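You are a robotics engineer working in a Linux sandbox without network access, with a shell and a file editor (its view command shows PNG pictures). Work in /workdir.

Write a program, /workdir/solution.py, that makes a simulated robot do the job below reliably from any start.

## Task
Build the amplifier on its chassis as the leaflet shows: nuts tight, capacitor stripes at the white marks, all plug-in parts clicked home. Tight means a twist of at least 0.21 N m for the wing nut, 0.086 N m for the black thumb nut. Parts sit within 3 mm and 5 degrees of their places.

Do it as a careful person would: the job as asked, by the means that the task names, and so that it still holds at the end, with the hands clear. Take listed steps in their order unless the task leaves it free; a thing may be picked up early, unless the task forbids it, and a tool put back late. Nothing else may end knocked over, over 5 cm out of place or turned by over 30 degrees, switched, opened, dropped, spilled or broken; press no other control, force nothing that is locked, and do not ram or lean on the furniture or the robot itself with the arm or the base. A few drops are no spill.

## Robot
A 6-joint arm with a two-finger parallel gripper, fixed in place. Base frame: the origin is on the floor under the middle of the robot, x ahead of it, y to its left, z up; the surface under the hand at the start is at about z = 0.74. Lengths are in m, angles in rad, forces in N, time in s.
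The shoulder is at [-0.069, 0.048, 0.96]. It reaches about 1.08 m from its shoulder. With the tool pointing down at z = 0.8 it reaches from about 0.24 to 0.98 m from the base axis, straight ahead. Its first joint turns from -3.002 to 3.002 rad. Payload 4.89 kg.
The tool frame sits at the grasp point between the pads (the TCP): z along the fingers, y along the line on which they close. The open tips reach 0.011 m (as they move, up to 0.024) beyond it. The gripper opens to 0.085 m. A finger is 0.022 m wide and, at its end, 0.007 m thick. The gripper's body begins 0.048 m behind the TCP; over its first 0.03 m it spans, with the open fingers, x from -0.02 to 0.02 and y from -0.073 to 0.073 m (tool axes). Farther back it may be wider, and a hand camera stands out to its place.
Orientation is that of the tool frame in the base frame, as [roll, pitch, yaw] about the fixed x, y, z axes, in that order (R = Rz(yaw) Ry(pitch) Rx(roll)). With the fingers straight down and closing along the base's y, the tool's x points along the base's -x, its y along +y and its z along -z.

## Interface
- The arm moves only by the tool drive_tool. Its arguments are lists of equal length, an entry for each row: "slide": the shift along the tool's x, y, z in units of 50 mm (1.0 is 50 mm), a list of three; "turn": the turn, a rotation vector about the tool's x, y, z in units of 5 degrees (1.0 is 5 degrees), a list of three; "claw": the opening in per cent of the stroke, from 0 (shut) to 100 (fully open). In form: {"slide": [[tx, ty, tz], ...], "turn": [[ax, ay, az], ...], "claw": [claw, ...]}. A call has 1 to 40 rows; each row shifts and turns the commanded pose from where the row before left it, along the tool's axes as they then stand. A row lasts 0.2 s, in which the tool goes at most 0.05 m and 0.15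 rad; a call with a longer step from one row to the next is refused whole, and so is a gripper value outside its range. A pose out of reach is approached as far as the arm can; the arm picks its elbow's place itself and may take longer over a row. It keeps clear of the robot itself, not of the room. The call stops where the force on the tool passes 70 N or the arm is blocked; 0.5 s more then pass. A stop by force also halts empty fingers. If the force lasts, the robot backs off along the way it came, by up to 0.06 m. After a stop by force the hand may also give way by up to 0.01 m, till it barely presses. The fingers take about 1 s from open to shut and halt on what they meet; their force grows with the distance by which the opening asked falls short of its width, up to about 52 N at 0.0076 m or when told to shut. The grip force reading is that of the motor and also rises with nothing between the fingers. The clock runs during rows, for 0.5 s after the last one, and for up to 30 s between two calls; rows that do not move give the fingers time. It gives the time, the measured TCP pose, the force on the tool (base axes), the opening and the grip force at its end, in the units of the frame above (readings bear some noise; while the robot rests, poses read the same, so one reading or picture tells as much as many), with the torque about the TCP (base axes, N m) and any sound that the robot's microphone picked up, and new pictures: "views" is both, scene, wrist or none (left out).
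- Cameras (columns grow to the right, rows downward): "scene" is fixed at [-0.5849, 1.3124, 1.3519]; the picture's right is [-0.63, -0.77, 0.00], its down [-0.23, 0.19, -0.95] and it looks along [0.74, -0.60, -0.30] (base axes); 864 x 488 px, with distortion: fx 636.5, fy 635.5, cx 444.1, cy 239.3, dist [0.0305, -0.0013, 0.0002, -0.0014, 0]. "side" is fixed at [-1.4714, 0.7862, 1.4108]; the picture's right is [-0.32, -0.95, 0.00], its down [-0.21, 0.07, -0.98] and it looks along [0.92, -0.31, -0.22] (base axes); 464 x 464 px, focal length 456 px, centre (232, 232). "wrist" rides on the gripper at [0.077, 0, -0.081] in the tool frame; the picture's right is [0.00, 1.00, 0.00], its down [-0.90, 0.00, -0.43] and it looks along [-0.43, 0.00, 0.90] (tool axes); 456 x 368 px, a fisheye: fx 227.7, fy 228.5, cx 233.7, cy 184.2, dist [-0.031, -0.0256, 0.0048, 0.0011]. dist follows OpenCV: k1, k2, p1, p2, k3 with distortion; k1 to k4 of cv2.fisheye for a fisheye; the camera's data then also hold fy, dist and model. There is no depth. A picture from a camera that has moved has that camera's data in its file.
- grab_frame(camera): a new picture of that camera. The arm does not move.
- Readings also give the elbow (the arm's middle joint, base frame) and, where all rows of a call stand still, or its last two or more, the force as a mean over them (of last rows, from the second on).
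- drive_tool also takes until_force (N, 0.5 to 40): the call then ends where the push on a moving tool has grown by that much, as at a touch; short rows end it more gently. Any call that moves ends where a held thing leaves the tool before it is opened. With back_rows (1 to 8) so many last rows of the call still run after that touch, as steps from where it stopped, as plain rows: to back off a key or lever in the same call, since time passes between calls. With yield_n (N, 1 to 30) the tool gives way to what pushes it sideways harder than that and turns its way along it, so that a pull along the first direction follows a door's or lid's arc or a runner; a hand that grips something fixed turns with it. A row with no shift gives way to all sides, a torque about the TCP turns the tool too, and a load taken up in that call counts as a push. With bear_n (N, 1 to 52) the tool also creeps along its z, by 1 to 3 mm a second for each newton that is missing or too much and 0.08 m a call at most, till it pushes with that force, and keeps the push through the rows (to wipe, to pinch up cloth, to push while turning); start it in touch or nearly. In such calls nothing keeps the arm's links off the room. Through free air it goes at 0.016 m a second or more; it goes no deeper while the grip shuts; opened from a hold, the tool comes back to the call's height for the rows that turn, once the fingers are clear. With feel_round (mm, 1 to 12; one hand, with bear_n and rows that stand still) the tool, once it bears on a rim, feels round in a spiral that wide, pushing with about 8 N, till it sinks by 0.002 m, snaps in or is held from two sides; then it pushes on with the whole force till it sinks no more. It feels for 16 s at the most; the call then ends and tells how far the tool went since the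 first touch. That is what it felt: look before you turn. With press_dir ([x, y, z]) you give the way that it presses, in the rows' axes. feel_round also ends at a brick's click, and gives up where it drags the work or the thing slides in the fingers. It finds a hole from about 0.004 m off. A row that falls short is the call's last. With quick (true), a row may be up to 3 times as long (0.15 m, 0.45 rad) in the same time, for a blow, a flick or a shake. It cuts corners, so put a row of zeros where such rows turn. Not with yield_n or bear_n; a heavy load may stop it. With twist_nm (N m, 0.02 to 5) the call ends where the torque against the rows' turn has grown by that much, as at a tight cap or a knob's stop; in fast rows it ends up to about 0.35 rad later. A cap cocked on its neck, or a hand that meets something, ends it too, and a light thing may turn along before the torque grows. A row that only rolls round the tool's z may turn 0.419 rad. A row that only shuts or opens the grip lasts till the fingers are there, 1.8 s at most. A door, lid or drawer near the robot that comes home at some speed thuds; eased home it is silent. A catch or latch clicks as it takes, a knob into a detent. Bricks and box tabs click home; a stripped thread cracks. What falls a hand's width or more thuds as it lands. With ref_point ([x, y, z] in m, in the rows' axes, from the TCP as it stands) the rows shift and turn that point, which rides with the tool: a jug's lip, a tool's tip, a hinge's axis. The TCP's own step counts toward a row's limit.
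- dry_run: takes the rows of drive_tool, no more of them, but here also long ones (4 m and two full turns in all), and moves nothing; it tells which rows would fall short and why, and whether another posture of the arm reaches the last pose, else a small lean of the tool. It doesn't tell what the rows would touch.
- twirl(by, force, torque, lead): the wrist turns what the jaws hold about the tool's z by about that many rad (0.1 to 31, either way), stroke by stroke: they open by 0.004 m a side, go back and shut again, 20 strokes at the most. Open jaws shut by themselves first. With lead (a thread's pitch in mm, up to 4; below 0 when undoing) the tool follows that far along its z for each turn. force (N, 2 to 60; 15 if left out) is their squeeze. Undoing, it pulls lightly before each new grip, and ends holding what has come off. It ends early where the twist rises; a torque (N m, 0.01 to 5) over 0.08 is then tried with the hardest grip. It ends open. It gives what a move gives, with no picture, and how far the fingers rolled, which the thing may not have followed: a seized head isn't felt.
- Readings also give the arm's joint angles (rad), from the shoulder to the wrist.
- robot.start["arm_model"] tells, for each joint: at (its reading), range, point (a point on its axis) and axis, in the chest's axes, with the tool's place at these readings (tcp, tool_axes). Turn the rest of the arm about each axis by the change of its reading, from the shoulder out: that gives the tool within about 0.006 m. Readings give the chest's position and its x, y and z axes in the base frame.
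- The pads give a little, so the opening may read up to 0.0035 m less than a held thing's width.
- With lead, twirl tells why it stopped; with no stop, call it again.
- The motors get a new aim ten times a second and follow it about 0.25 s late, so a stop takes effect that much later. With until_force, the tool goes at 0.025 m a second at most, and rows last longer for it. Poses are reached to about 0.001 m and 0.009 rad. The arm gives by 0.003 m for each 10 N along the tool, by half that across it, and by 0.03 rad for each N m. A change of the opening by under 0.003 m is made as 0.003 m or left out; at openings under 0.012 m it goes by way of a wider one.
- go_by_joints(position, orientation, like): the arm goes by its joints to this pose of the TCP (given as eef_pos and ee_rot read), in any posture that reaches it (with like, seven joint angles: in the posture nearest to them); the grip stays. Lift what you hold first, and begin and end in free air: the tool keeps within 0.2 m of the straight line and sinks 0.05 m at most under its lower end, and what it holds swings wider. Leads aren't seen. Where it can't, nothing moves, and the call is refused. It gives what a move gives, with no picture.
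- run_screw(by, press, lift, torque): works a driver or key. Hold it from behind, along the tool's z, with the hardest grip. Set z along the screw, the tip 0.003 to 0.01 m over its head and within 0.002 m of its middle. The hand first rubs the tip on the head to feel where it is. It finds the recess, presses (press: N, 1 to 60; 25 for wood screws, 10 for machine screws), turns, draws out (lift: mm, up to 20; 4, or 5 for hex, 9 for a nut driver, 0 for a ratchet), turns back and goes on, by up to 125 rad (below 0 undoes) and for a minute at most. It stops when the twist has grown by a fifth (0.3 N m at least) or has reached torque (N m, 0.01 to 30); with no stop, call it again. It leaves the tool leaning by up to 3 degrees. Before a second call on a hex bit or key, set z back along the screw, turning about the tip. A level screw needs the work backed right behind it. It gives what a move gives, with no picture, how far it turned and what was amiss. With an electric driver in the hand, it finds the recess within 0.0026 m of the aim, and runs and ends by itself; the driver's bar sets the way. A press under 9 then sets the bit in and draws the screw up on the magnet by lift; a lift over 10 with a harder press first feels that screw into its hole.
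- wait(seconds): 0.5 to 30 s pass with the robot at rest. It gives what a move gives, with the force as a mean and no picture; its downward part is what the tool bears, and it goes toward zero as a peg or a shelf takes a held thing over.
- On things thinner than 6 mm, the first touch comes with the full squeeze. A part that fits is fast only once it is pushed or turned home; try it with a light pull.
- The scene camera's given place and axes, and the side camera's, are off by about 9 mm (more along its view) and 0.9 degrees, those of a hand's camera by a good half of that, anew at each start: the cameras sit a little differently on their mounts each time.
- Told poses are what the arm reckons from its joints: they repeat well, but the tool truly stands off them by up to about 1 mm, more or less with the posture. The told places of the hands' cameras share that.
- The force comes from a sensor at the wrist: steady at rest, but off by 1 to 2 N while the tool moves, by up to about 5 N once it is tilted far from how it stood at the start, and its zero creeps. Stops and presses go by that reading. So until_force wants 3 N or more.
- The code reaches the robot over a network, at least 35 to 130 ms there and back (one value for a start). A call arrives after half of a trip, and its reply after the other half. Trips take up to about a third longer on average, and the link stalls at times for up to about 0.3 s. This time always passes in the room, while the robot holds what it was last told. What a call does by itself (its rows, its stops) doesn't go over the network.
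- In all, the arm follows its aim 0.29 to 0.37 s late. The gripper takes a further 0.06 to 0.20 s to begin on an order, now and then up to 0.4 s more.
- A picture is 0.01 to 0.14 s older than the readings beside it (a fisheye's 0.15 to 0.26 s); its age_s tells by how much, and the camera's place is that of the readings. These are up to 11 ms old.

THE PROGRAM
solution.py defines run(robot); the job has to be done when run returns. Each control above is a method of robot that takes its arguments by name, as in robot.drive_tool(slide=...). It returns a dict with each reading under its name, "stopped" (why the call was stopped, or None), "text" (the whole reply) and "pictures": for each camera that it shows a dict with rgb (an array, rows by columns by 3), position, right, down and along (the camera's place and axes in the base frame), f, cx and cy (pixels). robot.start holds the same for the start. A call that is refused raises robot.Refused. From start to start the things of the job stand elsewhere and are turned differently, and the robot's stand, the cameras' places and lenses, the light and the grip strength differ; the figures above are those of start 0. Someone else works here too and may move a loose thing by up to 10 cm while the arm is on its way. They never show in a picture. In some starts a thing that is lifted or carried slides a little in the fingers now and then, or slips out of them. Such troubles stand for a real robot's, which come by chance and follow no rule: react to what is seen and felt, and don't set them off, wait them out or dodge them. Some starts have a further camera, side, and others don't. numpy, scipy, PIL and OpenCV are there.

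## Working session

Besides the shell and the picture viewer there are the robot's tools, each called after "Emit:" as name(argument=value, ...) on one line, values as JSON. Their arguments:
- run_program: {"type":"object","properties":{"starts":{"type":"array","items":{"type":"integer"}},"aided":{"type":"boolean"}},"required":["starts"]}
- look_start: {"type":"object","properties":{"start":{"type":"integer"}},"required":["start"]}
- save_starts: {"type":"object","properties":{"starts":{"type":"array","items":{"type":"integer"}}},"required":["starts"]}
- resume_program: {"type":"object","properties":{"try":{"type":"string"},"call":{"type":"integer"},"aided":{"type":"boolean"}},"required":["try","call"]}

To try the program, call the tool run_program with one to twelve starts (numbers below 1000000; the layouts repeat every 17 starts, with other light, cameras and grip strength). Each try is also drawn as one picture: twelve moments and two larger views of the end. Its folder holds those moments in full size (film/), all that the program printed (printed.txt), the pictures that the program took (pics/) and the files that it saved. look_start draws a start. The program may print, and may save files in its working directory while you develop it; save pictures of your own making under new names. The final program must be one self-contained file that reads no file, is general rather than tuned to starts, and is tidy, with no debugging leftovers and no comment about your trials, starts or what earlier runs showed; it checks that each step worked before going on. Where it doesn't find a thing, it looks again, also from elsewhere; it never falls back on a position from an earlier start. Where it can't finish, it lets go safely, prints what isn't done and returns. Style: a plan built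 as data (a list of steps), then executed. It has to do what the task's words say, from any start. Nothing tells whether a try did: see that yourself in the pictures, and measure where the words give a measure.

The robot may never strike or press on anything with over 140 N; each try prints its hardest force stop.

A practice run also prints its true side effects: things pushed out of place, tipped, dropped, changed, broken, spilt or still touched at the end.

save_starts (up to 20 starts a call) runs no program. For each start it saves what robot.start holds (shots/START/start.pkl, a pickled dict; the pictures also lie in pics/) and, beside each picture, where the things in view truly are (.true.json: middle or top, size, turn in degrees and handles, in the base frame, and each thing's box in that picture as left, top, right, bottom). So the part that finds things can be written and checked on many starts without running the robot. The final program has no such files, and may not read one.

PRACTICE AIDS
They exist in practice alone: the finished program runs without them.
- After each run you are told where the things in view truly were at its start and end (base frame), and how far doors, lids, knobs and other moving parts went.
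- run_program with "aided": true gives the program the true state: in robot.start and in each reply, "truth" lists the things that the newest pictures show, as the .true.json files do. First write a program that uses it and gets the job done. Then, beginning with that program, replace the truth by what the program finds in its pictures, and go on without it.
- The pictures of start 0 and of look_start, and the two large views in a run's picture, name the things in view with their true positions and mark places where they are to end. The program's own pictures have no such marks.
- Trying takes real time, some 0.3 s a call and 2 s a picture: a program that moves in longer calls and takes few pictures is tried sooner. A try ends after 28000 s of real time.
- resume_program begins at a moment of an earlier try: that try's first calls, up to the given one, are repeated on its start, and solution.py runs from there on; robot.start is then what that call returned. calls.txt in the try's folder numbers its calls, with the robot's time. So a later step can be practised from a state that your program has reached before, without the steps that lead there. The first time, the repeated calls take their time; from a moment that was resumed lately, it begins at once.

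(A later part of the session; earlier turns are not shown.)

```bash
cd /workdir && cat src/p60_world.py src/p70_pilot.py src/p75_scout.py
```

```text
# ---------------------------------------------------------------- what is known to stand where

@dataclass(eq=False)
class Thing:
    kind: Kind
    pose: np.ndarray
    loose: bool = True
    likeness: float = 1.0

    @property
    def middle(self):
        return self.kind.middle_at(self.pose)

    def outline(self):
        return cv2.convexHull(np.float32(carry(self.pose, self.kind.corners)[:, :2]))

    def covers(self, point, margin):
        return cv2.pointPolygonTest(self.outline(), (float(point[0]), float(point[1])), True) > -margin


class World:
    """The things with a model, and the relief of all else."""

    FAR = 0.03

    def __init__(self):
        self.things = []
        self.relief = self.roofs = None

    def take_relief(self, relief):
        self.relief = relief
        self.roofs = [cv2.dilate(relief.heights, cv2.getStructuringElement(cv2.MORPH_ELLIPSE, (n, n)))
                      for n in (3, 11, 21)]

    def add(self, thing):
        """Enters a thing, which then stands for what the relief had in its place."""
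        self.things.append(thing)
        self.relief.leave_out(thing.kind, thing.pose, 0.012)
        self.take_relief(self.relief)

    def scene(self, point, without=(), within=0.08):
        """The models that may show near a point."""
        return [(thing.kind.solids, thing.pose) for thing in self.things if thing not in without
                and length(thing.middle - point) < thing.kind.radius + within]

    def room(self, points, radii, without=(), only=None):
        """The room, up to FAR, that is left round each of some balls."""
        flat, radii = points.reshape(-1, 3), np.broadcast_to(radii, points.shape[:-1]).ravel()
        room = np.full(len(flat), self.FAR)
        if only is None:
            roof = 0 if self.relief is None else np.choose(
                np.digitize(radii, (0.008, 0.032)), [self.relief.at(r, flat) for r in self.roofs])
            room = np.minimum(room, flat[:, 2] - radii - BENCH_HEIGHT - roof)
        for thing in only or self.things:
            near = np.flatnonzero(np.linalg.norm(flat - thing.middle, axis=1)
                                  < thing.kind.radius + radii + self.FAR)
            if thing in without or not len(near):
                continue
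            local = carry(inverse(thing.pose), flat[near])
            for solid in thing.kind.solids:
                close = np.linalg.norm(local - solid.middle, axis=1) < solid.radius + radii[near] + room[near]
                if close.any():
                    some = near[close]
                    room[some] = np.minimum(room[some], solid.distance(local[close]) - radii[some])
        return room.reshape(points.shape[:-1])

    def free_distance(self, without):
        """For each cell of the relief, how far the nearest thing or edge of the bench is."""
        free = np.uint8(self.relief.bench & (self.relief.heights == 0))
        for thing in self.things:
            if thing not in without:
                corners = self.relief.index(carry(thing.pose, thing.kind.corners))
                cv2.fillConvexPoly(free, cv2.convexHull(np.int32(np.rint(corners))), 0)
        return cv2.distanceTransform(free, cv2.DIST_L2, 5) * self.relief.PITCH


# ---------------------------------------------------------------- planning grips and ways

HOVER = 0.045
LEAN_LIMIT = 62 * DEG


@dataclass
class Move:
    """A way to take a thing to a goal. hold is the tool's pose in the thing's frame."""
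    cost: float
    hold: np.ndarray
    width: float
    opening: float
    source: np.ndarray
    goal: np.ndarray


def lean_of(tool):
    return math.acos(np.clip(-tool[2, 2], -1, 1))


def grip_frames(kind, pose):
    """Each grip of a kind with each way to turn the finger tips, which stand at the grip's middle."""
    level = math.atan2(pose[2, 1], pose[2, 0]) if kind.cylinder and abs(pose[2, 2]) < 0.9 else 0
    for grip in kind.grips:
        spins = range(SPINS // kind.twins if kind.cylinder else 1)
        other = X if grip.axis[2] else Z
        for spin, sign, step in itertools.product(spins, (1, -1), range(1 if grip.axis[2] else 24)):
            frame = np.eye(4)
            frame[:3, :3] = np.array([np.cross(other, sign * grip.axis), sign * grip.axis, -other]).T
            spun = turn((level + spin * math.tau / SPINS) * Z)
            frame = spun @ shift(*grip.patch.mean(0)) @ frame @ turn(step * 15 * DEG * Y)
            yield grip, frame, carry(inverse(frame) @ spun, grip.patch)


def seatings(patch):
    """Where the tips may stand from a grip's middle, and how well the pads cover its faces there."""
    deepest = min(patch[:, 2].max() / MM + 5, 34 + patch[:, 2].min() / MM)
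    places = np.array([(x, 0, z) for x in (0, -2, 2, -4, 4, -6, 6, -8, 8)
                       for z in np.arange(deepest, patch[:, 2].min() / MM + 1, -1.0)]) * MM
    away = patch - places[:, None]
    cover = np.clip(np.minimum(0.011 - np.abs(away[..., 0]), -away[..., 2]) / 0.002, 0, 1).mean(1)
    worth = cover - 25 * np.abs(places[:, 0])
    return places[cover > 0.25], worth[cover > 0.25]


class Planner:
    def __init__(self, world, kinematics):
        self.world, self.kinematics = world, kinematics

    def body_balls(self, angles, extra=()):
        """Balls round the wrist, the forearm and the hand's body, and more in the tool's frame."""
        (elbow, end, root, centre), tool = self.kinematics.chain(angles)
        balls = np.vstack([HAND_BALLS, *extra])
        return np.vstack([np.c_[carry(tool, balls[:, :3]), balls[:, 3]], [*centre, 0.068], [*root, 0.068],
                          *[[*(end + (elbow - end) * k / 4), 0.066] for k in range(3)]])

    def body_room(self, postures, extra=(), without=()):
        balls = np.array([self.body_balls(angles, extra) for angles in postures])
        return self.world.room(balls[..., :3], balls[..., 3], without).min(1)

    def view_posture(self, tool):
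        """The joint angles for looking from a pose with open fingers; None where there is no room."""
        angles = self.kinematics.joints(tool, 0.1)
        if angles is None or abs(math.sin(angles[4])) < 0.35:
            return None
        return angles if self.body_room([angles], [finger_balls(STROKE)])[0] > 0.009 else None

    def posture_cost(self, tool, without=()):
        """How awkward it is for the arm to come down to this pose; None where it cannot."""
        angles = self.kinematics.joints(tool, 0.12)
        if angles is None or self.kinematics.joints(shift(0, 0, HOVER + 0.02) @ tool) is None:
            return None
        room = self.body_room([angles], without=without)[0]
        if room < 0 or abs(math.sin(angles[4])) < 0.35:
            return None
        return (0.3 * max(0, 1 - room / 0.015) + 0.3 * max(0, 0.6 - angles[2])
                + 0.01 * angles[5] ** 2 + 0.15 * lean_of(tool) ** 2)

    def seating_costs(self, thing, pose, tips, width, opening, places):
        """The cost of each place of the tips about a pose of the tips; inf where they do not fit."""
        tool = tips @ shift(0, 0, -tip_depth(width))
        cost = self.posture_cost(tool, [thing])
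        if cost is None:
            return None
        skin = np.vstack([finger_points(opening), finger_points(width + 0.0025)])
        points = carry(tool, skin[None, :, :3] + places[:, None])
        room = self.world.room(points, skin[:, 3], [thing]).min(1)
        own = self.world.room(points, skin[:, 3], only=[Thing(thing.kind, pose)]).min(1)
        return np.where(np.minimum(room, own) > 0, cost + 0.5 * np.maximum(0, 1 - room / 0.002), np.inf)

    def moves(self, thing, goals, leans=(0, LEAN_LIMIT)):
        """Ways to take a thing to any of some poses, with a lean in a range there, best first."""
        kind, found, known = thing.kind, [], {}

        def cheapest(poses, limits, grip, frame, opening, places):
            options = []
            for pose in poses:
                tips = pose @ frame
                if abs(tips[2, 1]) < 0.4 and limits[0] <= lean_of(tips) <= limits[1]:
                    key = (grip, len(places), *np.round(tips[:3].ravel(), 4))
                    if key not in known:
                        known[key] = self.seating_costs(thing, pose, tips, grip.width, opening, places)
                    if known[key] is not None:
                        options.append((known[key] + 3 * abs(tips[2, 1]), pose))
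            return options

        sources, goals = kind.same_as(thing.pose), [same for goal in goals for same in kind.same_as(goal)]
        for grip, frame, patch in grip_frames(kind, thing.pose):
            if not any(leans[0] <= lean_of(goal @ frame) <= leans[1] for goal in goals):
                continue
            places, worth = seatings(patch)
            opening = grip.width + 0.007
            starts = cheapest(sources, (0, LEAN_LIMIT), grip, frame, opening, places)
            if not starts or np.isinf([cost for cost, _ in starts]).all():
                continue
            start_costs = np.array([cost for cost, _ in starts])
            for cost, goal in cheapest(goals, leans, grip, frame, opening, places):
                total = cost + start_costs.min(0) - worth
                best = total.argmin()
                if np.isfinite(total[best]):
                    hold = frame @ shift(*places[best] - tip_depth(grip.width) * Z)
                    found.append(Move(total[best], hold, grip.width, opening,
                                      starts[start_costs[:, best].argmin()][1], goal))
        return sorted(found, key=lambda move: move.cost)

    def spots(self, thing, towards, count=4):
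        """Roomy places on the bench, well within reach, to put a thing down on its way."""
        relief, free = self.world.relief, self.world.free_distance([thing])
        cells = relief.cells[..., :2]
        out = np.linalg.norm(cells - self.kinematics.base[:2], axis=-1)
        way = np.linalg.norm(cells - thing.middle[:2], axis=-1) + np.linalg.norm(cells - towards[:2], axis=-1)
        worth = np.minimum(free, thing.kind.radius + 0.06) - 0.06 * way - np.maximum(0, np.abs(out - 0.6) - 0.14)
        for _ in range(count):
            spot = cells.reshape(-1, 2)[worth.argmax()]
            worth[np.linalg.norm(cells - spot, axis=-1) < 0.09] = -1
            yield spot, free

    def resting_places(self, thing, stance, spot, free):
        """Poses of a thing in a stance on a spot that leave room round it."""
        kind = thing.kind
        low, high = kind.corners.min(0), kind.corners.max(0)
        box = np.stack(np.meshgrid(*np.linspace(low, high, 9).T), -1).reshape(-1, 3)
        twins = kind.twins if abs(stance[2, 2]) > 0.9 else 1
        poses = [kind.resting(turn(yaw * DEG * Z) @ stance, spot, BENCH_HEIGHT)
                 for yaw in np.arange(0, 360 / twins, 15 if twins == SPINS else 30)]
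        return [pose for pose in poses if self.world.relief.at(free, carry(pose, box)).min() > 0.012]

    def way(self, start, goal, extra, without=()):
        """Legs of tool poses from one pose in the air to another, as low as is free; or None."""
        ends = [self.kinematics.joints(pose, -0.02) for pose in (start, goal)]
        if ends[0] is None or ends[1] is None:
            return None
        least = min(0.008, *self.body_room(ends, extra, without) - 0.001)
        lower, higher = sorted((start[2, 3], goal[2, 3]))
        for level in [lower, *(higher + np.arange(0, 0.4, 0.025))]:
            lifted = [self.kinematics.raised(q, level - pose[2, 3]) for q, pose in zip(ends, (start, goal))]
            corners = [ends[0], *lifted, ends[1]]
            legs = [self.kinematics.between(a, b, 4) for a, b in zip(corners, corners[1:]) if length(a - b) > 1e-6]
            if all(self.body_room(leg, extra, without).min() >= least for leg in legs):
                return [[self.kinematics.chain(q)[1] for q in leg[3::4]] for leg in legs]
        return None
# ---------------------------------------------------------------- going about

class Setback(Exception):
    """Something went otherwise than planned. Another attempt may mend it."""


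def above(pose, height):
    return shift(0, 0, height) @ pose


class Pilot:
    """Takes the hand, and what it holds, through free air."""

    def __init__(self, robot):
        self.arm = Arm(robot)
        self.world = World()
        self.planner = Planner(self.world, self.arm.kinematics)
        self.held = self.hold = None

    def balls(self):
        """Balls round the fingers and their load, in the tool's frame."""
        balls = [finger_balls(self.arm.gap), finger_balls(self.arm.claw / 100 * STROKE)]
        if self.held:
            points = carry(inverse(self.hold), self.held.kind.skin)
            balls.append(np.c_[points, np.full(len(points), 0.004)])
        return balls

    def go(self, poses, **options):
        if not self.arm.follow(poses, **options):
            raise Setback(f'the arm stopped: {self.arm.stopped}')

    def travel(self, goal):
        legs = self.planner.way(self.arm.aim, goal, self.balls())
        if legs is None:
            raise Setback('there is no free way')
        self.go([pose for leg in legs for pose in leg + leg[-1:]], rest=2)

    def look_from(self, tool):
        self.arm.claw = 100.0
        self.travel(tool)
        return self.arm.look()
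# ---------------------------------------------------------------- finding things

# Places of the camera in the chassis's frame: (x, y) for a survey of the bench round it, and
# (x, y, height, yaw, lean) for finding how the camera sits on the hand.
SURVEY = [(-0.4, -0.15), (-0.15, -0.17), (0.1, -0.17), (0.35, -0.17), (0.55, -0.15),
          (0.5, 0.08), (0.3, 0.08), (0, 0.02), (-0.35, 0.05)]
GAUGING = [(0, -0.05, 0.2, 0, 0), (0.1, 0, 0.17, 1.5, 0), (-0.1, 0, 0.17, -1.5, 0),
           (0, -0.16, 0.15, 0, 0.5), (0.024, 0.018, 0.19, 2.2, -0.3), (-0.024, 0.018, 0.19, -2.2, -0.3)]
BIG = [BOARD, PAD, DISC, RING, COVER, CONTROL, CARD, CAPACITOR, CARD_RACK]
SMALL = [RELAY, FUSE, WING_NUT, THUMB_NUT, ORANGE_KNOB, GREY_KNOB]
SIGHT = np.array([-0.35, 0, 0.937])


def camera_at(point, yaw, lean=0.0):
    """The pose of the tool that puts its camera at a point."""
    tool = pointing_down((0, 0, 0), yaw, lean)
    return shift(*point - carry(tool, place_of(CAMERA_IN_TOOL))) @ tool


class Scout:
    """Looks for things with the hand camera and enters them in the world."""

    def __init__(self, pilot, counts):
        self.pilot, self.counts = pilot, counts
        self.arm, self.world, self.planner = pilot.arm, pilot.world, pilot.planner
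        self.chassis = None

    def take_stock(self):
        self.pilot.go([above(self.arm.aim, max(0, HIGH - self.arm.aim[2, 3]))])
        overview = self.find_chassis()
        views = self.survey(SURVEY, 0.33) + [overview]
        self.map_bench(views)
        self.gauge_lens(overview)
        self.map_bench(views)
        for kinds in [[kind] for kind in BIG] + [SMALL]:
            self.enter(views, kinds, lambda point: length(point - self.chassis.middle) < 0.62)

    def within_reach(self, tool):
        """The tool's pose, drawn towards the robot as far as needed; None if that does not help."""
        inward = np.r_[unit(self.arm.kinematics.base[:2] - tool[:2, 3]), 0]
        for step in np.arange(0, 0.3, 0.015):
            if self.planner.view_posture(shift(*step * inward) @ tool) is not None:
                return shift(*step * inward) @ tool
        return None

    def find_chassis(self):
        """Looks round from high up, and returns a view from over the chassis."""
        for out, bearing in itertools.product((0.42, 0.62), (35, -15, 80, -60, 120, -105, 160, -150)):
            place = self.arm.kinematics.base + out * turn(bearing * DEG * Z)[:3, 0]
            tool = self.within_reach(camera_at(np.r_[place[:2], HIGH + 0.08], bearing * DEG))
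            guess = None if tool is None else chassis_guess(self.pilot.look_from(tool))
            if guess is None:
                continue
            yaw = heading(place_of(guess))
            tool = self.within_reach(camera_at(place_of(guess) + turn(yaw * Z)[:3, :3] @ (-0.08, 0, 0.4), yaw))
            view = self.pilot.look_from(tool)
            guess = chassis_guess(view)
            if guess is not None:
                pose, score = fit_chassis(view, guess)
                if score > 0.1:
                    self.chassis = Thing(CHASSIS, pose, loose=False)
                    return view
        raise Setback('the chassis is not to be seen')

    def survey(self, stations, height, yaw=0.0):
        frame = self.chassis.pose
        tools = [self.within_reach(camera_at(carry(frame, (x, y, height)), heading(frame[:3, 1]) + yaw))
                 for x, y in stations]
        return [self.pilot.look_from(tool) for tool in tools if tool is not None]

    def map_bench(self, views):
        relief = Relief(views, self.chassis.pose)
        leaflet = relief.leaflet()
        self.world.take_relief(relief)
        self.world.things = []
        self.world.add(self.chassis)
        if leaflet is not None:
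            self.world.add(Thing(LEAFLET, leaflet, loose=False))

    def gauge_lens(self, overview):
        views, frame = [overview], self.chassis.pose
        for x, y, height, yaw, lean in GAUGING:
            for more in (0, 0.03, 0.06, 0.09):
                tool = camera_at(carry(frame, (x, y, height + more)), heading(frame[:3, 1]) + yaw, lean)
                if self.planner.view_posture(tool) is not None:
                    views.append(self.pilot.look_from(tool))
                    break
        self.chassis.pose, = fit_lens(self.arm.lens, [(views, CHASSIS.solids, frame)])

    def enter(self, views, kinds, wanted):
        """Enters the likeliest sightings of some kinds, as many of each as are still missing."""
        def free(point, margin=0.002):
            return (self.world.relief.at(self.world.relief.bench, point) and wanted(point)
                    and not any(thing.covers(point, margin) for thing in self.world.things
                                if thing.kind is not CARD_RACK))

        around = [(CHASSIS.solids, self.chassis.pose)]
        found = [Thing(kind, pose, likeness=likeness) for kind in kinds for likeness, pose
                 in sightings(views, kind, BENCH_HEIGHT + kind.rests[0], free, around)]
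        for thing in sorted(found, key=lambda thing: -thing.likeness):
            if free(thing.middle, 0.004):
                known = sum(other.kind is thing.kind for other in self.world.things)
                if known < self.counts.get(thing.kind, 1):
                    self.world.add(thing)

    def look_closely(self, thing, lean, yaw=None):
        """A close view of a thing with about this lean, and about along a heading if one is given."""
        point, options = thing.middle, []
        now = self.arm.kinematics.joints(self.arm.aim, -0.1)
        distance = 0.165 + 0.5 * max(0, thing.kind.radius - 0.03)
        for towards, tilt, more in itertools.product(np.arange(24) * 15 * DEG, (0, 0.25, 0.5, 0.75), (0, 0.05)):
            tool = pointing_down((0, 0, 0), towards, tilt)
            eye = point - (distance + more) * tool[:3, :3] @ SIGHT
            tool = camera_at(eye, towards, tilt)
            angles = self.planner.view_posture(tool)
            if angles is not None:
                line = point + np.outer(np.arange(0.02, 0.12, 0.008), unit(eye - point))
                hidden = self.world.room(line, 0.006, [thing]).min() < 0
                astray = 0.1 * abs(angles[5] - now[5]) if yaw is None else abs(wrapped(towards - yaw))
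                options.append((2 * abs(tilt - lean) + 10 * more + astray + 0.04 * angles[5] ** 2 + 2 * hidden, tool))
        if not options:
            raise Setback(f'the {thing.kind.name} cannot be looked at')
        return self.pilot.look_from(min(options, key=lambda option: option[0])[1])
```

```bash
cd /workdir && cat dev/lib.py dev/exp.py dev/exp2.py dev/t_id.py dev/collect.py dev/touch.py dev/t_plan.py dev/par.sh
```

```text
"""loads the source parts into one namespace"""
import glob as _g, pickle, sys, os, time, json
for _f in sorted(_g.glob('/workdir/src/p*.py')):
    exec(compile(open(_f).read(),_f,'exec'))
np.set_printoptions(precision=4,suppress=True,linewidth=170)
def loadv(f,lens,gap=0.085):
    d=pickle.load(open(f,'rb')); v=View(d['pic'],lens,d.get('gap',gap)); v.d=d; v.name=os.path.basename(f)[:-4]; return v
def grid(T,k):
    T=list(T); h=max(t.shape[0] for t in T); w=max(t.shape[1] for t in T)
    T=[np.pad(t,((0,h-t.shape[0]),(0,w-t.shape[1]),(0,0))) for t in T]
    while len(T)%k: T.append(T[0]*0)
    return np.vstack([np.hstack(T[i:i+k]) for i in range(0,len(T),k)])
def overlay(v,solids,pose,around=(),size=420,gamma=.75,box=None,label=None,dots=True):
    e=Edges(v,solids,pose,around,spacing=1.3)
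    px=e.pixels if len(e.pixels) else v.pixels(place_of(pose))[None]
    c=(px.min(0)+px.max(0))/2; h=(px.max(0)-px.min(0)).max()/2+10
    if box is not None: c,h=box
    k=size/(2*h); M=np.array([[k,0,size/2-k*c[0]],[0,k,size/2-k*c[1]]])
    im=cv2.warpAffine(v.raw[...,::-1].copy(),M,(size,size),flags=cv2.INTER_CUBIC)
    im=(255*(im/255.)**gamma).astype(np.uint8)
    if len(e.pixels) and dots:
        s=e.support(np.zeros(len(e.pixels)))
        for p,q in zip(e.pixels,s):
            cv2.circle(im,tuple(int(a) for a in np.rint((M@np.r_[p,1])*8)),6,(0,255,0) if q>.2 else (0,255,255) if q>-.2 else (255,0,255),-1,cv2.LINE_AA,3)
    cv2.putText(im,f'{label or getattr(v,"name","")} {e.score():.2f}',(3,14),0,.5,(255,255,255),1,cv2.LINE_AA)
    return im
def save(name,im): cv2.imwrite(f'/workdir/pics/{name}.png',im)
def fitdims(build,dims,views,pose,lens,fixed=(),cam=False,posedof=(1,1,0,0,0,1),iters=((2,4),(1,3),(1,2),(1,2)),perview=0.0003,around=(),sig=2.0):
    """dims: dict of mm values. Fits dims, pose and optionally the mount."""
    names=[k for k in dims if k not in fixed]; dims=dict(dims); nv=len(views); off=np.zeros((nv,3))
    for scale,reach in iters:
        S=build(**dims); E=[];J=[]
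        pert=[build(**{**dims,k:dims[k]+1e-4}) for k in names]
        for vi,v in enumerate(views):
            P=shift(*off[vi])@pose
            e=Edges(v,S,P,around,scale=scale,reach=reach,spacing=3.137); 
            if not len(e.points): continue
            C=inverse(v.pose)@P; eye=carry(inverse(P),v.eye); cols=[]
            for Sp in pert:
                pts=np.vstack([s.edges(eye,e.step)[0] for s in Sp if s.sharp])
                if len(pts)!=len(e.all_points): cols.append(np.zeros(len(e.points))); continue
                cols.append(((v.project(carry(C,pts[e.kept]))-e.pixels)*e.across).sum(1)/1e-4)
            for a in np.eye(6): cols.append(e.predicted(inverse(v.pose)@turned_about(shift(*a[:3]*1e-6)@P,place_of(P),a[3:]*1e-6))/1e-6)
            for a in np.eye(6): cols.append(e.predicted(inverse(v.pose@nudge(a*1e-6))@P)/1e-6)
            B=np.zeros((len(e.points),3*nv))
            for k in range(3): B[:,3*vi+k]=cols[len(names)+k]
            E.append(e); J.append(np.c_[np.array(cols).T,B])
        lee=np.r_[np.full(len(names),sig),np.array(posedof)*[.01,.01,.01,.1,.1,.1]+1e-9,(np.array([.005]*3+[.02]*3) if cam else np.full(6,1e-9)),np.full(3*nv,perview+1e-9)]
        x=np.zeros(len(lee)); JJ=np.vstack(J); x0=np.r_[np.zeros(len(names)+12),off.ravel()]
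        for slack in (2,1.2,.8,.5,.4,.4):
            F=[e.matches(j@x,slack) for e,j in zip(E,J)]
            r=(np.concatenate([f[0] for f in F])-JJ@x); w=np.concatenate([f[1] for f in F])/(1+(r/slack/scale)**2)/(.6*scale)**2
            N=JJ.T@(JJ*w[:,None])+np.diag(lee**-2.); x=x+np.linalg.solve(N,JJ.T@(w*r)-(x+x0)/lee**2)
        n=len(names)
        for k,d in zip(names,x): dims[k]+=d
        pose=turned_about(shift(*x[n:n+3])@pose,place_of(pose)+x[n:n+3],x[n+3:n+6]); lens.error=lens.error@nudge(x[n+6:n+12]); off+=x[n+12:].reshape(-1,3)
    sd=np.sqrt(np.diag(np.linalg.inv(N)))
    print('rms',np.sqrt((w*r*r).sum()/w.sum()).round(3),'score',np.mean([e.score() for e in E]).round(2),'pose',as_six(pose),'mount',as_six(lens.error),'off sd mm',off.std(0)*1000)
    print(', '.join(f'{k}={dims[k]:.2f}'+(f'(±{s:.1f})' if s>.15 else '') for k,s in zip(names,sd)))
    return dims,pose,off
def ortho(v,pose,hx,hy,res,z=0):
    Xg,Yg=np.meshgrid(np.arange(-hx,hx,res),-np.arange(-hy,hy,res)-res*0)
    m=v.pixels(carry(pose,np.stack([Xg,Yg,Xg*0+z],-1))).astype(np.float32)
    return cv2.remap(v.raw[...,::-1].copy(),m[...,0],m[...,1],cv2.INTER_CUBIC)
def G(d): return type('o',(),d)
def loadp(f,lens,gap=0.085):
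    d=json.load(open(f[:-4]+'.json')); d['rgb']=cv2.imread(f)[...,::-1].copy(); v=View(d,lens,gap); v.name=f.split('/')[-3][-7:]+'/'+f.split('/')[-1][:3]; return v
def survey(s):
    r=f'/workdir/data/{s}/'; lens=Lens(); C,lens.error=pickle.load(open(r+'cal.pkl','rb'))
    return C,[loadv(f,lens) for f in sorted(_g.glob(r+'sv*.pkl'))],[loadv(f,lens) for f in sorted(_g.glob(r+'cal?.pkl'))],pickle.load(open(r+'truth.pkl','rb'))
TRUE={'rubber pad':PAD,'ring transformer':RING,'clamp disc':DISC,'green main board':BOARD,'wing nut':WING_NUT,'black thumb nut':THUMB_NUT,'yellow fuse cover':COVER,'blue relay':RELAY,'striped capacitor':CAPACITOR,'red amplifier card':CARD,'blue control board':CONTROL,'grey ribbed knob':GREY_KNOB,'orange ribbed knob':ORANGE_KNOB,'white ceramic fuse':FUSE}
KINDS={k.name:k for k in list(globals().values()) if isinstance(k,Kind)}
def world_of(s):
    "world from the truth-seeded poses"
    C,V,K,truth=survey(s); V=V+K[:1]; w=World(); R=Relief(V,C); w.things=[Thing(CHASSIS,C,False),Thing(LEAFLET,R.leaflet(),False)]
    w.things+=[Thing(KINDS[n],P) for n,P in pickle.load(open('/workdir/dev/poses.pkl','rb'))[s] if n!='disc rest']
    F=sightings(V,CARD_RACK,.74,lambda p:length(p-carry(C,[.24,-.05,0]))<.06); w.things.append(Thing(CARD_RACK,F[0][1],False))
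    for t in w.things: R.leave_out(t.kind,t.pose,.012 if t.kind not in (PAD,DISC) else .02)
    w.take_relief(R); return w,C
def kin(s=0): return Kinematics(pickle.load(open(f'/workdir/shots/{s}/start.pkl','rb')))
def render(v,scene,c,h,size=420):
    k=2*h/size; px=c+k*(np.mgrid[:size,:size].T-size/2)
    _,paint,face,normal=trace([*scene,(finger_solids(v.gap),v.tool)],v.eye,v.rays(px.reshape(-1,2)))
    im=(shaded(paint,normal)*(.85+.15*normal[:,:1])).reshape(size,size,3)[...,::-1]
    real=cv2.remap(v.raw[...,::-1].copy(),px[...,0].astype('f'),px[...,1].astype('f'),cv2.INTER_CUBIC)
    g=lambda a:(255*(np.clip(a,0,255)/255.)**.75).astype(np.uint8)
    return g(real),g(im)
def closeset(s):
    r=f'/workdir/data/c{s}/'; lens=Lens(); lens.error,T,frame,heights,bench=pickle.load(open(r+'world.pkl','rb'))
    w=World(); w.things=[Thing(KINDS[n],P,n not in('chassis','leaflet'),l) for n,P,l in T]
    V={i:[loadv(f,lens) for f in sorted(_g.glob(r+f'*_t{i:02d}.pkl'))] for i in range(len(T))}
    return w,V,pickle.load(open(r+'truth.pkl','rb')),[loadv(f,lens) for f in sorted(_g.glob(r+'*_sv.pkl'))]
def truth_at(truth,p,r=.012):
    t=min(truth,key=lambda t:length((np.array(t['centre'])-p)[:2])); return t if length((np.array(t['centre'])-p)[:2])<r else None
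from lib import *
def keep(v,name,**k):
    pic=dict(rgb=v.raw,position=place_of(v.told),right=v.told[:3,0],down=v.told[:3,1],along=v.told[:3,2],f=v.focal[0],fy=v.focal[1],cx=v.centre[0],cy=v.centre[1],dist=v.bend[3::-1])
    pickle.dump(dict(pic=pic,gap=v.gap,**k),open(name+'.pkl','wb'))
def go(a,P,rest=2,**k):
    if a.kinematics.joints(P) is None: print('unreachable',place_of(P)); return False
    return a.follow(a.kinematics.between(a.aim,P),rest=rest,**k)
def over(pt,h,yaw,lean=0,back=0.0):
    "camera h above pt"
    P=pointing_down([0,0,0],yaw,lean); return shift(*(np.array(pt)+[0,0,h]-back*np.array([np.cos(yaw),np.sin(yaw),0])-carry(P,place_of(CAMERA_IN_TOOL))))@P
def find_chassis(a):
    a.follow([shift(0,0,HIGH-a.pose[2,3])@a.pose])
    for az in (35,-15,80,-60):
        go(a,pointing_down([.06+.5*np.cos(az*DEG),.5*np.sin(az*DEG),HIGH],az*DEG)); v=a.look()
        g=chassis_guess(v)
        if g is None: continue
        az2=heading(place_of(g)); go(a,over(place_of(g),.4,az2,0,.08)); v2=a.look()
        g=chassis_guess(v2)
        if g is None: continue
        P,s=fit_chassis(v2,g)
        if s>.1: return P,v2
def calibrate(a,C,v0):
    yaw=heading(C[:3,1]); V=[v0]
    for x,y,h,dy,lean in ((0,-.02,.2,0,0),(.07,0,.17,1.5,0),(-.07,0,.17,-1.5,0),(0,-.13,.15,0,.5),(0.0,0,.19,2.2,-.3),(0,0,.19,-2.2,-.3)):
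        P=over(carry(C,[x,y,0]),h,yaw+dy,lean,.03)
        if go(a,P): V.append(a.look())
    C,=fit_lens(a.lens,[(V,CHASSIS.solids,C)]); print('mount',as_six(a.lens.error),'chassis',as_six(C),[round(Edges(v,CHASSIS.solids,C).score(),2) for v in V])
    return C,V
from exp import *
B=lambda x,y,z,R=UPRIGHT:shift((47+x)*MM,y*MM,(20+z)*MM)@R
def up(P,h): return shift(0,0,h)@P
def f3(x,k=1): return np.round(np.array(x)*k,1).tolist()
class H:
    def __init__(s,robot,start):
        s.r=robot; s.a=Arm(robot); s.w,s.C=world_of(start); s.a.lens.error=pickle.load(open(f'/workdir/data/{start}/cal.pkl','rb'))[1]
        s.p=Planner(s.w,kin(start)); s.a.kinematics=s.p.kinematics; s.held=None; s.n=0; s.chassis=s.w.things[0]
    def state(s,name): pickle.dump(([(t.kind.name,t.pose,t.loose) for t in s.w.things],s.a.aim,s.a.claw,s.held and s.w.things.index(s.held),getattr(s,'hold',None)),open(f'/workdir/data/st_{name}.pkl','wb')); print('state',name,'clock',s.a.reply['clock'])
    def load(s,name):
        T,s.a.aim,s.a.claw,h,s.hold=pickle.load(open(f'/workdir/data/st_{name}.pkl','rb')); s.w.things=[Thing(KINDS[n],P,l) for n,P,l in T]; s.held=h and s.w.things[h]; s.chassis=s.w.things[0]
    def get(s,kind,loose=True): return [t for t in s.w.things if t.kind is kind and t.loose==loose][0]
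    def travel(s,goal,rest=2):
        extra=[finger_balls(s.a.gap)]
        if s.held: c=carry(inverse(s.hold),s.held.kind.corners); extra.append(np.c_[c,np.full(len(c),.004)])
        legs=s.p.way(s.a.aim,goal,extra,[s.held]); assert legs is not None
        ok=s.a.follow([p for leg in legs for p in leg+leg[-1:]],rest=rest)
        if not ok: print('STOPPED',s.a.stopped)
    def snap(s,name,kind=None,P=None,around=()):
        v=s.a.look(); s.n+=1; keep(v,f'{s.n:02d}_{name}',mount=s.a.lens.error); return v
    def draw(s,v,kind,P,around=(),name=''): cv2.imwrite(f'o{s.n:02d}_{name}.png',overlay(v,kind.solids,P,around,label=name))
    def look_at(s,pt,d=.165):
        best=[]; q0=s.a.kinematics.joints(s.a.aim,-.1)
        for yaw in np.arange(0,360,30)*DEG:
            for lean in (0,.35,.7):
                T=pointing_down([0,0,0],yaw,lean); T=shift(*(pt-carry(T,place_of(CAMERA_IN_TOOL)+d*np.array([-.35,0,.937]))))@T
                q=s.a.kinematics.joints(T,.1)
                if q is not None and s.p.body_room([q],[finger_balls(.085)])[0]>.008: best.append((lean+.2*abs(q[5]),T))
        s.travel(min(best,key=lambda b:b[0])[1])
    def take(s,t,goals,leans=(0,LEAN_LIMIT),squeeze=0.02,pick=None):
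        s.a.claw=100; s.look_at(t.middle,.165+.5*max(0,t.kind.radius-.03)); v=s.snap('see'); ar=s.w.scene(t.middle,[t])
        t.pose,sc=fit_pose([v],t.kind.solids,t.pose,around=ar); s.draw(v,t.kind,t.pose,ar,'see')
        M=s.p.moves(t,goals(),leans); m=M[0] if pick is None else [m for m in M if pick(m)][0]; t.pose=m.source
        s.a.claw=100*m.opening/STROKE; s.travel(up(m.source@m.hold,HOVER)); v2=s.snap('hover')
        P,sc2=fit_pose([v,v2],t.kind.solids,t.pose,around=ar); d=place_of(P)-place_of(t.pose); t.pose=P
        T=P@m.hold; s.a.go_exactly(up(T,.03)); s.a.follow([up(T,.004)]); s.a.follow([T],pace=.002,rest=2); f0=s.a.force
        s.a.grip(max(0,m.width-squeeze)); s.a.follow([],rest=2,loaded=True); f1=s.a.force
        s.hold=inverse(t.pose)@s.a.pose; s.held=t
        v=s.snap('held'); P2,sc3=fit_pose([v],t.kind.solids,t.pose,(.002,.002,1e-4,.01,.01,.05),around=ar); s.draw(v,t.kind,P2,ar,'held')
        print(t.kind.name,'scores',f3([sc,sc2,sc3],100),'hover d',f3(d,1e3),'lean',round(lean_of(T)/DEG),'gap',s.a.gap,'F',f3(f0),f3(f1),'closing moved',f3(as_six(inverse(t.pose)@P2)[:3],1e3))
        s.hold=inverse(P2)@s.a.pose
        s.a.follow([up(s.a.aim,.004)],pace=.002); s.a.follow([up(s.a.aim,HOVER)]); return m
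    def inhand(s,v):
        t=s.held; P=v.tool@inverse(s.hold); ar=s.w.scene(place_of(P),[t],.15)
        P2,sc=fit_pose([v],t.kind.solids,P,(.002,.0005,.0005,.005,.03,.01),ar,axes=v.tool[:3,:3]); s.draw(v,t.kind,P2,ar,'inhand')
        print('  in hand',f3(v.tool[:3,:3].T@(t.kind.middle_at(P2)-t.kind.middle_at(P)),1e3),f3(as_six(inverse(P)@P2)[3:],1/DEG),round(sc,2)); s.hold=inverse(P2)@v.tool; return P2
    def hover(s,goal,base,h):
        "goal: pose now; base thing gets refitted"
        rel=inverse(base.pose)@goal; s.travel(up(goal@s.hold,h+.012)); s.a.follow([up(goal@s.hold,h)],rest=3); v=s.snap('over'); P=s.inhand(v)
        ar=s.w.scene(base.middle,[s.held,base],.2)+[(s.held.kind.solids,P)]
        Pb,sc=fit_pose([v],base.kind.solids,base.pose,around=ar); s.draw(v,base.kind,Pb,ar,'base')
        print('  base moved',f3(place_of(Pb@rel)-place_of(goal),1e3),round(sc,2)); base.pose=Pb; return Pb@rel
    def probe(s,goal,h,lim=40,over=.02,step=.001):
        s.a.go_exactly(up(goal@s.hold,h)); s.a.follow([],rest=3); f0=s.a.force; log=[]
        for k in range(int((h+over)/step)):
            s.a.follow([up(s.a.aim,-step)],rest=3,loaded=True); f=s.a.force-f0; z=(s.a.pose@inverse(s.hold))[2,3]-goal[2,3]
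            snd=extra(s.a.reply); log.append(f'{z*1e3:.1f}:{f[2]:.0f}'+(f'({f[0]:.0f},{f[1]:.0f})' if length(f[:2])>2 else '')+(f'[{snd}]' if snd else ''))
            if f[2]>lim or s.a.stopped: break
        print('  probe',' '.join(log),s.a.stopped or ''); return f[2]
    def release(s,open_by=.007,ease=0.):
        t=s.held; t.pose=s.a.pose@inverse(s.hold)
        if ease>3: s.a.follow([up(s.a.aim,(ease-2)*.0003)],rest=1,loaded=True)
        s.a.grip(s.a.gap+open_by); s.held=None; s.a.follow([up(s.a.aim,.004)],pace=.002); s.a.follow([up(s.a.aim,HOVER)],rest=2)
    def stand(s,t,near):
        def goals():
            spot,free=next(s.p.spots(t,near)); return s.p.resting_places(t,UPRIGHT,spot,free)
        m=s.take(t,goals); s.travel(up(m.goal@s.hold,HOVER)); s.inhand(s.snap('stand')); f=s.probe(m.goal,.003,lim=2.5,over=.003); s.release(); t.pose=m.goal
    def fit(s,t,seat,base,h,lim=40,leans=(0,.02),release=True,pre=0,**k):
        m=s.take(t,lambda:[up(base.pose@seat,pre)],leans,**k); goal=s.hover(up(m.goal,-pre),base,max(h,.02))
        f=s.probe(goal,h,lim)
        if release: s.release(ease=f); t.loose=False; s.snap('done')
        return goal
def extra(r): return [(q,r[q]) for q in r if r[q] is not None and q not in ('text', 'clock', 'eef_pos', 'ee_rot', 'ft_force', 'mean force', 'torque', 'finger_gap', 'gripper_force', 'joint angles', 'elbow', 'chest position', 'chest axes','pictures',"joints allow a turn about the tool's z of",'truth')] or ''
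def poke(h,point,yaw,hh=.004,lim=45,gap=0.):
    "closed tips down onto a point; logs tip height above it"
    a=h.a; a.grip(gap); T=min((pointing_down(point+[0,0,tip_depth(gap)],yaw+k*math.pi) for k in (0,1)),key=lambda T:abs((a.kinematics.joints(T,-1))[5]))
    h.travel(up(T,.03)); h.hold=np.eye(4); h.probe(T,hh,lim); a.follow([up(a.pose,.04)],rest=2)
from lib import *
out=[]
for s in [int(a)+17 for a in sys.argv[1:]]:
    w,V,truth,SV=closeset(s)
    for i,t in enumerate(w.things):
        if not V[i]: continue
        views=V[i]; n=int(views[0].name[:3]); tr=truth_at(truth,t.middle)
        if tr and any(u['name']==tr['name'] and u['n']>=17 and u['n']<=n+2 and length(np.array(u['centre'])-tr['centre'])<.11 for u in truth): tr=dict(tr,name='MOVED')
        around=w.scene(t.middle,[t]); R=[]; t0=time.time()
        for kind in (SMALL if t.kind in SMALL else [t.kind]):
            for lev in kind.rests:
                for k,st in enumerate(kind.stances):
                    l,P=recognise(views,kind,t.middle,.74+lev,.008,around,[st])
                    P2,f=fit_pose(views,kind.solids,P,around=around)
                    R.append((kind.name,lev,k,l,f,P2))
        out.append((s,i,t.kind.name,tr,R,time.time()-t0))
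pickle.dump(out,open(f'/tmp/id{sys.argv[1]}.pkl','wb'))
from exp import *
COUNTS={CARD:2,CAPACITOR:2,FUSE:2,THUMB_NUT:2,GREY_KNOB:2}
def run(robot):
    t0=time.time(); pilot=Pilot(robot); a=pilot.arm; n=[0]; truth={}; tag=['sv']
    def look():
        o=robot.grab_frame(camera='wrist'); v=View(o['pictures']['wrist'],a.lens,a.gap); a.lens.note(a.pose,v.told)
        for t in o.get('truth',[]): truth.setdefault((t['name'],tuple(t['centre'])),dict(t,n=n[0]))
        n[0]+=1; keep(v,f'{n[0]:03d}_{tag[0]}'); return v
    a.look=look
    sc=Scout(pilot,{k:COUNTS.get(k,1)+(k in (WING_NUT,THUMB_NUT,GREY_KNOB,ORANGE_KNOB)) for k in BIG+SMALL}); sc.take_stock(); w=pilot.world
    print('stock',n[0],'pictures',round(time.time()-t0),'s; clock',a.reply['clock'],'mount',as_six(a.lens.error))
    pickle.dump((a.lens.error,[(t.kind.name,t.pose,t.likeness) for t in w.things],w.relief.frame,w.relief.heights,w.relief.bench),open('world.pkl','wb'))
    C=inverse(sc.chassis.pose)
    for i,t in sorted(enumerate(w.things),key=lambda it:carry(C,it[1].middle)[0]):
        if not t.loose or t.kind is CARD_RACK: continue
        tag[0]=f't{i:02d}'
        try:
            v=sc.look_closely(t,0); yaw=heading(t.middle-v.eye)
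            if t.kind is CAPACITOR and abs(t.pose[2,2])<.5:
                for sg in (1,-1): sc.look_closely(t,.5,heading(sg*t.pose[:3,2]))
            else: sc.look_closely(t,.5,yaw+(1.5 if a.reply['joint angles'][-1]>0 else -1.5))
        except Setback as e: print(t.kind.name,e)
    pickle.dump(list(truth.values()),open('truth.pkl','wb')); print('done',round(time.time()-t0),'s',[ (t['name'],t['n']) for t in truth.values() if sum(u['name']==t['name'] for u in truth.values())>COUNTS.get(TRUE.get(t['name']),1)])
from exp import *
def run(robot):
    pilot=Pilot(robot); a=pilot.arm; sc=Scout(pilot,{}); n=[0]
    pilot.go([above(a.aim,max(0,HIGH-a.aim[2,3]))]); ov=sc.find_chassis(); views=sc.survey(SURVEY,.33)+[ov]; sc.map_bench(views); sc.gauge_lens(ov); sc.map_bench(views)
    C=sc.chassis.pose; yaw=heading(C[:3,1]); out=[f'chassis z {(C[2,3]-.74)*1e3:.2f} tilt {(as_six(turn(-heading(C[:3,0])*Z)@C)[3:5]*1e3).round(1)}']
    a.grip(0); E=[]; E2=[]
    pts=[(carry(C,[x,y,0])[:2],.008) for x,y in ((.05,-.04),(.05,.04),(-.07,0))]
    dummy=Thing(PAD,shift(0,0,0))
    for q in ((-.35,-.1),(.4,-.1)):
        dummy.pose=shift(*carry(C,[*q,0])); pts.append((next(pilot.planner.spots(dummy,dummy.middle))[0],0))
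    for p,h in pts:
        T=pointing_down([*p,.74+h+tip_depth(0)],yaw); pilot.travel(above(T,.04))
        for k in range(3):
            G_=above(T,.006-.001*k)@shift(*np.random.uniform(-.001,.001,2),0); a.go_exactly(G_); e=as_six(inverse(G_)@a.pose); E.append(e)
            a.go_exactly(G_@nudge(-e)); E2.append(as_six(inverse(G_)@a.pose))
        a.follow([],rest=3); f0=a.force[2]
        for k in range(9):
            a.follow([above(a.aim,-.001)],rest=3,loaded=True)
            if a.force[2]-f0>2.5: break
        out.append(f'{h*1e3:.0f}: {(a.pose[2,3]-T[2,3])*1e3:.2f}'); a.follow([above(a.pose,.04)],rest=1)
    print(' | '.join(out),'| exact rms',(np.sqrt(np.mean(np.square(E),0))*1e3).round(2),'mean',(np.mean(E,0)*1e3).round(1),'corrected',(np.sqrt(np.mean(np.square(E2),0))*1e3).round(2))
from lib import *
B=lambda x,y,z,R=UPRIGHT:shift((47+x)*MM,y*MM,(20+z)*MM)@R
SEATS=[(PAD,shift(-.118,0,.008)),(RING,shift(-.118,0,.012)),(DISC,shift(-.118,0,.042)),(WING_NUT,shift(-.118,0,.049)),(BOARD,B(0,0,0)),(THUMB_NUT,B(-96,61,6)),(THUMB_NUT,B(96,-61,6)),
 (FUSE,B(-50,-19,15,X_UP)),(FUSE,B(-50,-41,15,X_UP)),(RELAY,B(-66,28,2)),(COVER,B(-66,-30,2)),(CAPACITOR,B(-15,40,2)),(CAPACITOR,B(-15,-40,2)),(CARD,B(30,30,2)),(CARD,B(68,30,2)),(CONTROL,B(48,-34,2)),(GREY_KNOB,B(28,-34,22)),(GREY_KNOB,B(53,-34,22)),(ORANGE_KNOB,B(78,-34,22))]
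def d(m): return f'c{m.cost:.2f} lean {lean_of(m.source@m.hold)/DEG:.0f}/{lean_of(m.goal@m.hold)/DEG:.0f} w{m.width*1e3:.0f} tip{(carry(m.hold,[0,0,tip_depth(m.width)])*1e3).round(1)}'
for s in map(int,sys.argv[1:]):
    w,C=world_of(s); p=Planner(w,kin(s)); print('==',s)
    for kind,S in SEATS:
        t=[t for t in w.things if t.kind is kind and t.loose]
        if not t: print(kind.name,'missing'); continue
        t=t[0]; t0=time.time(); leans=(0,LEAN_LIMIT) if kind in(CARD,BOARD) else (0,.01)
        M=p.moves(t,[C@S@turn(0*Z)],leans if leans[1]>.1 else (0,.02)); txt=''
        if not M:
            for st in (UPRIGHT,t.pose):
                for spot,free in p.spots(t,place_of(C@S)):
                    M=p.moves(t,p.resting_places(t,st,spot,free))
                    if M: break
                if M: break
            if M:
                txt=('stand ' if st is UPRIGHT else 'SHIFT ')+d(M[0]); t.pose=M[0].goal; M=p.moves(t,[C@S],leans if leans[1]>.1 else (0,.02))
        print(f'{kind.name:16s}',txt,'|',d(M[0]) if M else 'NONE',f'{time.time()-t0:.1f}s',flush=True)
        t.pose=C@S; t.loose=False
cd /workdir/dev; export OMP_NUM_THREADS=1 OPENBLAS_NUM_THREADS=1
python $1 0 1 2 3 4 5 6 7 8 > /tmp/o1 2>&1 & python $1 9 10 11 12 13 14 15 16 > /tmp/o2 2>&1; wait; cat /tmp/o1 /tmp/o2
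```

View /workdir/start0/pics/000_scene.png

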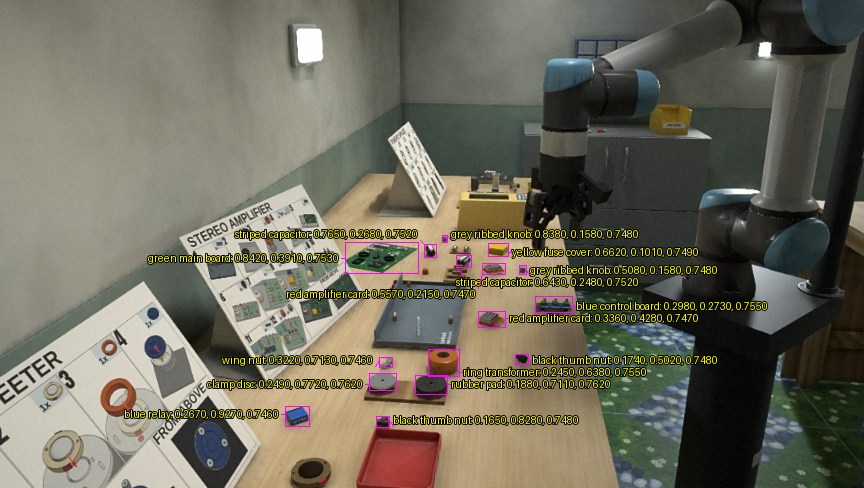

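```bash
cd /workdir && ls runs | tail -30 && ls pics | tail -50 && ls runs/027_start3 && tail -5 runs/027_start3/calls.txt && cat shots/0/pics/*scene.true.json | head -c 3000
```

```text
028_start3
029_start3
030_start3
031_start3
032_start3
033_start17
033_start18
034_start19
034_start20
034_start21
034_start22
034_start23
034_start24
034_start25
034_start26
035_start27
035_start28
035_start29
035_start30
035_start31
035_start32
035_start33
036_start17
036_start18
036_start23
036_start25
036_start27
036_start29
036_start30
036_start31
a.png
b.png
c.png
leaf0.png
leaf1.png
leaf2.png
rel00.png
rel01.png
rel02.png
rel03.png
rel04.png
rel05.png
rel06.png
rel07.png
rel08.png
rel09.png
rel10.png
rel11.png
rel12.png
rel13.png
rel14.png
rel15.png
rel16.png
sc0.png
sc12.png
sc4.png
sc8.png
t.png
wr.png
01_see.pkl
02_hover.pkl
03_held.pkl
04_stand.pkl
05_see.pkl
06_hover.pkl
07_held.pkl
08_over.pkl
09_done.pkl
10_see.pkl
11_hover.pkl
12_held.pkl
13_stand.pkl
14_see.pkl
15_hover.pkl
16_held.pkl
17_over.pkl
18_done.pkl
19_see.pkl
20_hover.pkl
21_held.pkl
22_over.pkl
23_done.pkl
24_see.pkl
25_hover.pkl
26_held.pkl
27_over.pkl
28_done.pkl
29_see.pkl
30_hover.pkl
31_held.pkl
32_over.pkl
33_done.pkl
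calls.txt
film
film.png
o01_see.png
o03_held.png
o04_inhand.png
o05_see.png
o07_held.png
o08_base.png
o08_inhand.png
o10_see.png
o12_held.png
o13_inhand.png
o14_see.png
o16_held.png
o17_base.png
o17_inhand.png
o19_see.png
o21_held.png
o22_base.png
o22_inhand.png
o24_see.png
o26_held.png
o27_base.png
o27_inhand.png
o29_see.png
o31_held.png
o32_base.png
o32_inhand.png
pics
printed.txt
solution.py
1253 2083.7 s drive_tool
1254 2085.9 s drive_tool
1255 2087.0 s drive_tool
1256 2088.5 s drive_tool
1257 2088.6 s grab_frame
{"time_s": 0.0, "things": [{"name": "rubber pad", "centre": [0.188, 0.711, 0.762], "size": [0.056, 0.056, 0.004], "yaw": -45.0, "tilt": 0, "foot_top_z": [0.76, 0.764], "box": [415, 375, 447, 394]}, {"name": "ring transformer", "centre": [0.245, 0.638, 0.755], "size": [0.058, 0.058, 0.03], "yaw": -162.0, "tilt": 0, "foot_top_z": [0.74, 0.77], "box": [428, 349, 459, 376]}, {"name": "clamp disc", "centre": [0.249, 0.772, 0.762], "size": [0.048, 0.048, 0.004], "yaw": -45.0, "tilt": 0, "foot_top_z": [0.76, 0.764], "box": [369, 373, 396, 390]}, {"name": "green main board", "centre": [0.842, 0.391, 0.753], "size": [0.21, 0.14, 0.026], "yaw": -62.0, "tilt": 0, "foot_top_z": [0.74, 0.766], "box": [345, 242, 418, 273]}, {"name": "wing nut", "centre": [0.322, 0.713, 0.746], "size": [0.032, 0.012, 0.016], "yaw": 117.0, "tilt": 90, "foot_top_z": [0.74, 0.752], "box": [379, 357, 392, 367]}, {"name": "black thumb nut", "centre": [0.174, 0.502, 0.748], "size": [0.016, 0.016, 0.02], "yaw": 6.0, "tilt": 90, "foot_top_z": [0.74, 0.756], "box": [515, 354, 528, 364]}, {"name": "black thumb nut", "centre": [0.165, 0.828, 0.748], "size": [0.016, 0.016, 0.02], "yaw": 57.0, "tilt": 90, "foot_top_z": [0.74, 0.756], "box": [376, 416, 389, 427]}, {"name": "yellow fuse cover", "centre":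 [0.662, 0.101, 0.749], "size": [0.045, 0.045, 0.019], "yaw": 117.0, "tilt": 0, "foot_top_z": [0.74, 0.759], "box": [488, 243, 508, 256]}, {"name": "blue relay", "centre": [0.267, 0.927, 0.746], "size": [0.029, 0.013, 0.027], "yaw": -96.0, "tilt": 90, "foot_top_z": [0.74, 0.753], "box": [285, 406, 309, 426]}, {"name": "striped capacitor", "centre": [0.643, 0.248, 0.752], "size": [0.025, 0.025, 0.04], "yaw": 25.0, "tilt": 90, "foot_top_z": [0.74, 0.765], "box": [456, 255, 471, 267]}, {"name": "striped capacitor", "centre": [0.765, 0.268, 0.752], "size": [0.025, 0.025, 0.04], "yaw": -144.0, "tilt": 90, "foot_top_z": [0.74, 0.765], "box": [424, 244, 436, 257]}, {"name": "red amplifier card", "centre": [0.336, 0.428, 0.747], "size": [0.015, 0.05, 0.044], "yaw": 20.0, "tilt": 90, "foot_top_z": [0.74, 0.755], "box": [478, 311, 505, 327]}, {"name": "red amplifier card", "centre": [0.557, 0.215, 0.747], "size": [0.015, 0.05, 0.044], "yaw": -19.0, "tilt": 90, "foot_top_z": [0.74, 0.755], "box": [482, 263, 505, 274]}, {"name": "blue control board", "centre": [0.298, 0.273, 0.755], "size": [0.08, 0.03, 0.031], "yaw": -132.0, "tilt": 0, "foot_top_z": [0.74, 0.771], "box": [535, 296, 572, 312]}, {"name": "grey ribbed knob", "centre": [0.838, 0.158, 0.748], "size": [0.016, 0.016, 0.016], "yaw": 65.0, "tilt": 0, "foot_top_z": [0.74, 0.756], "box": [442, 235, 447, 242]}, {"name": "grey ribbed knob", "centre": [0.508, 0.158, 0.748], "size": [0.016, 0.016, 0.016], "yaw": -86.0, "tilt": 0, "foot_top_z": [0.74, 0.756], "box": [519, 265, 526, 274]}]}
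```

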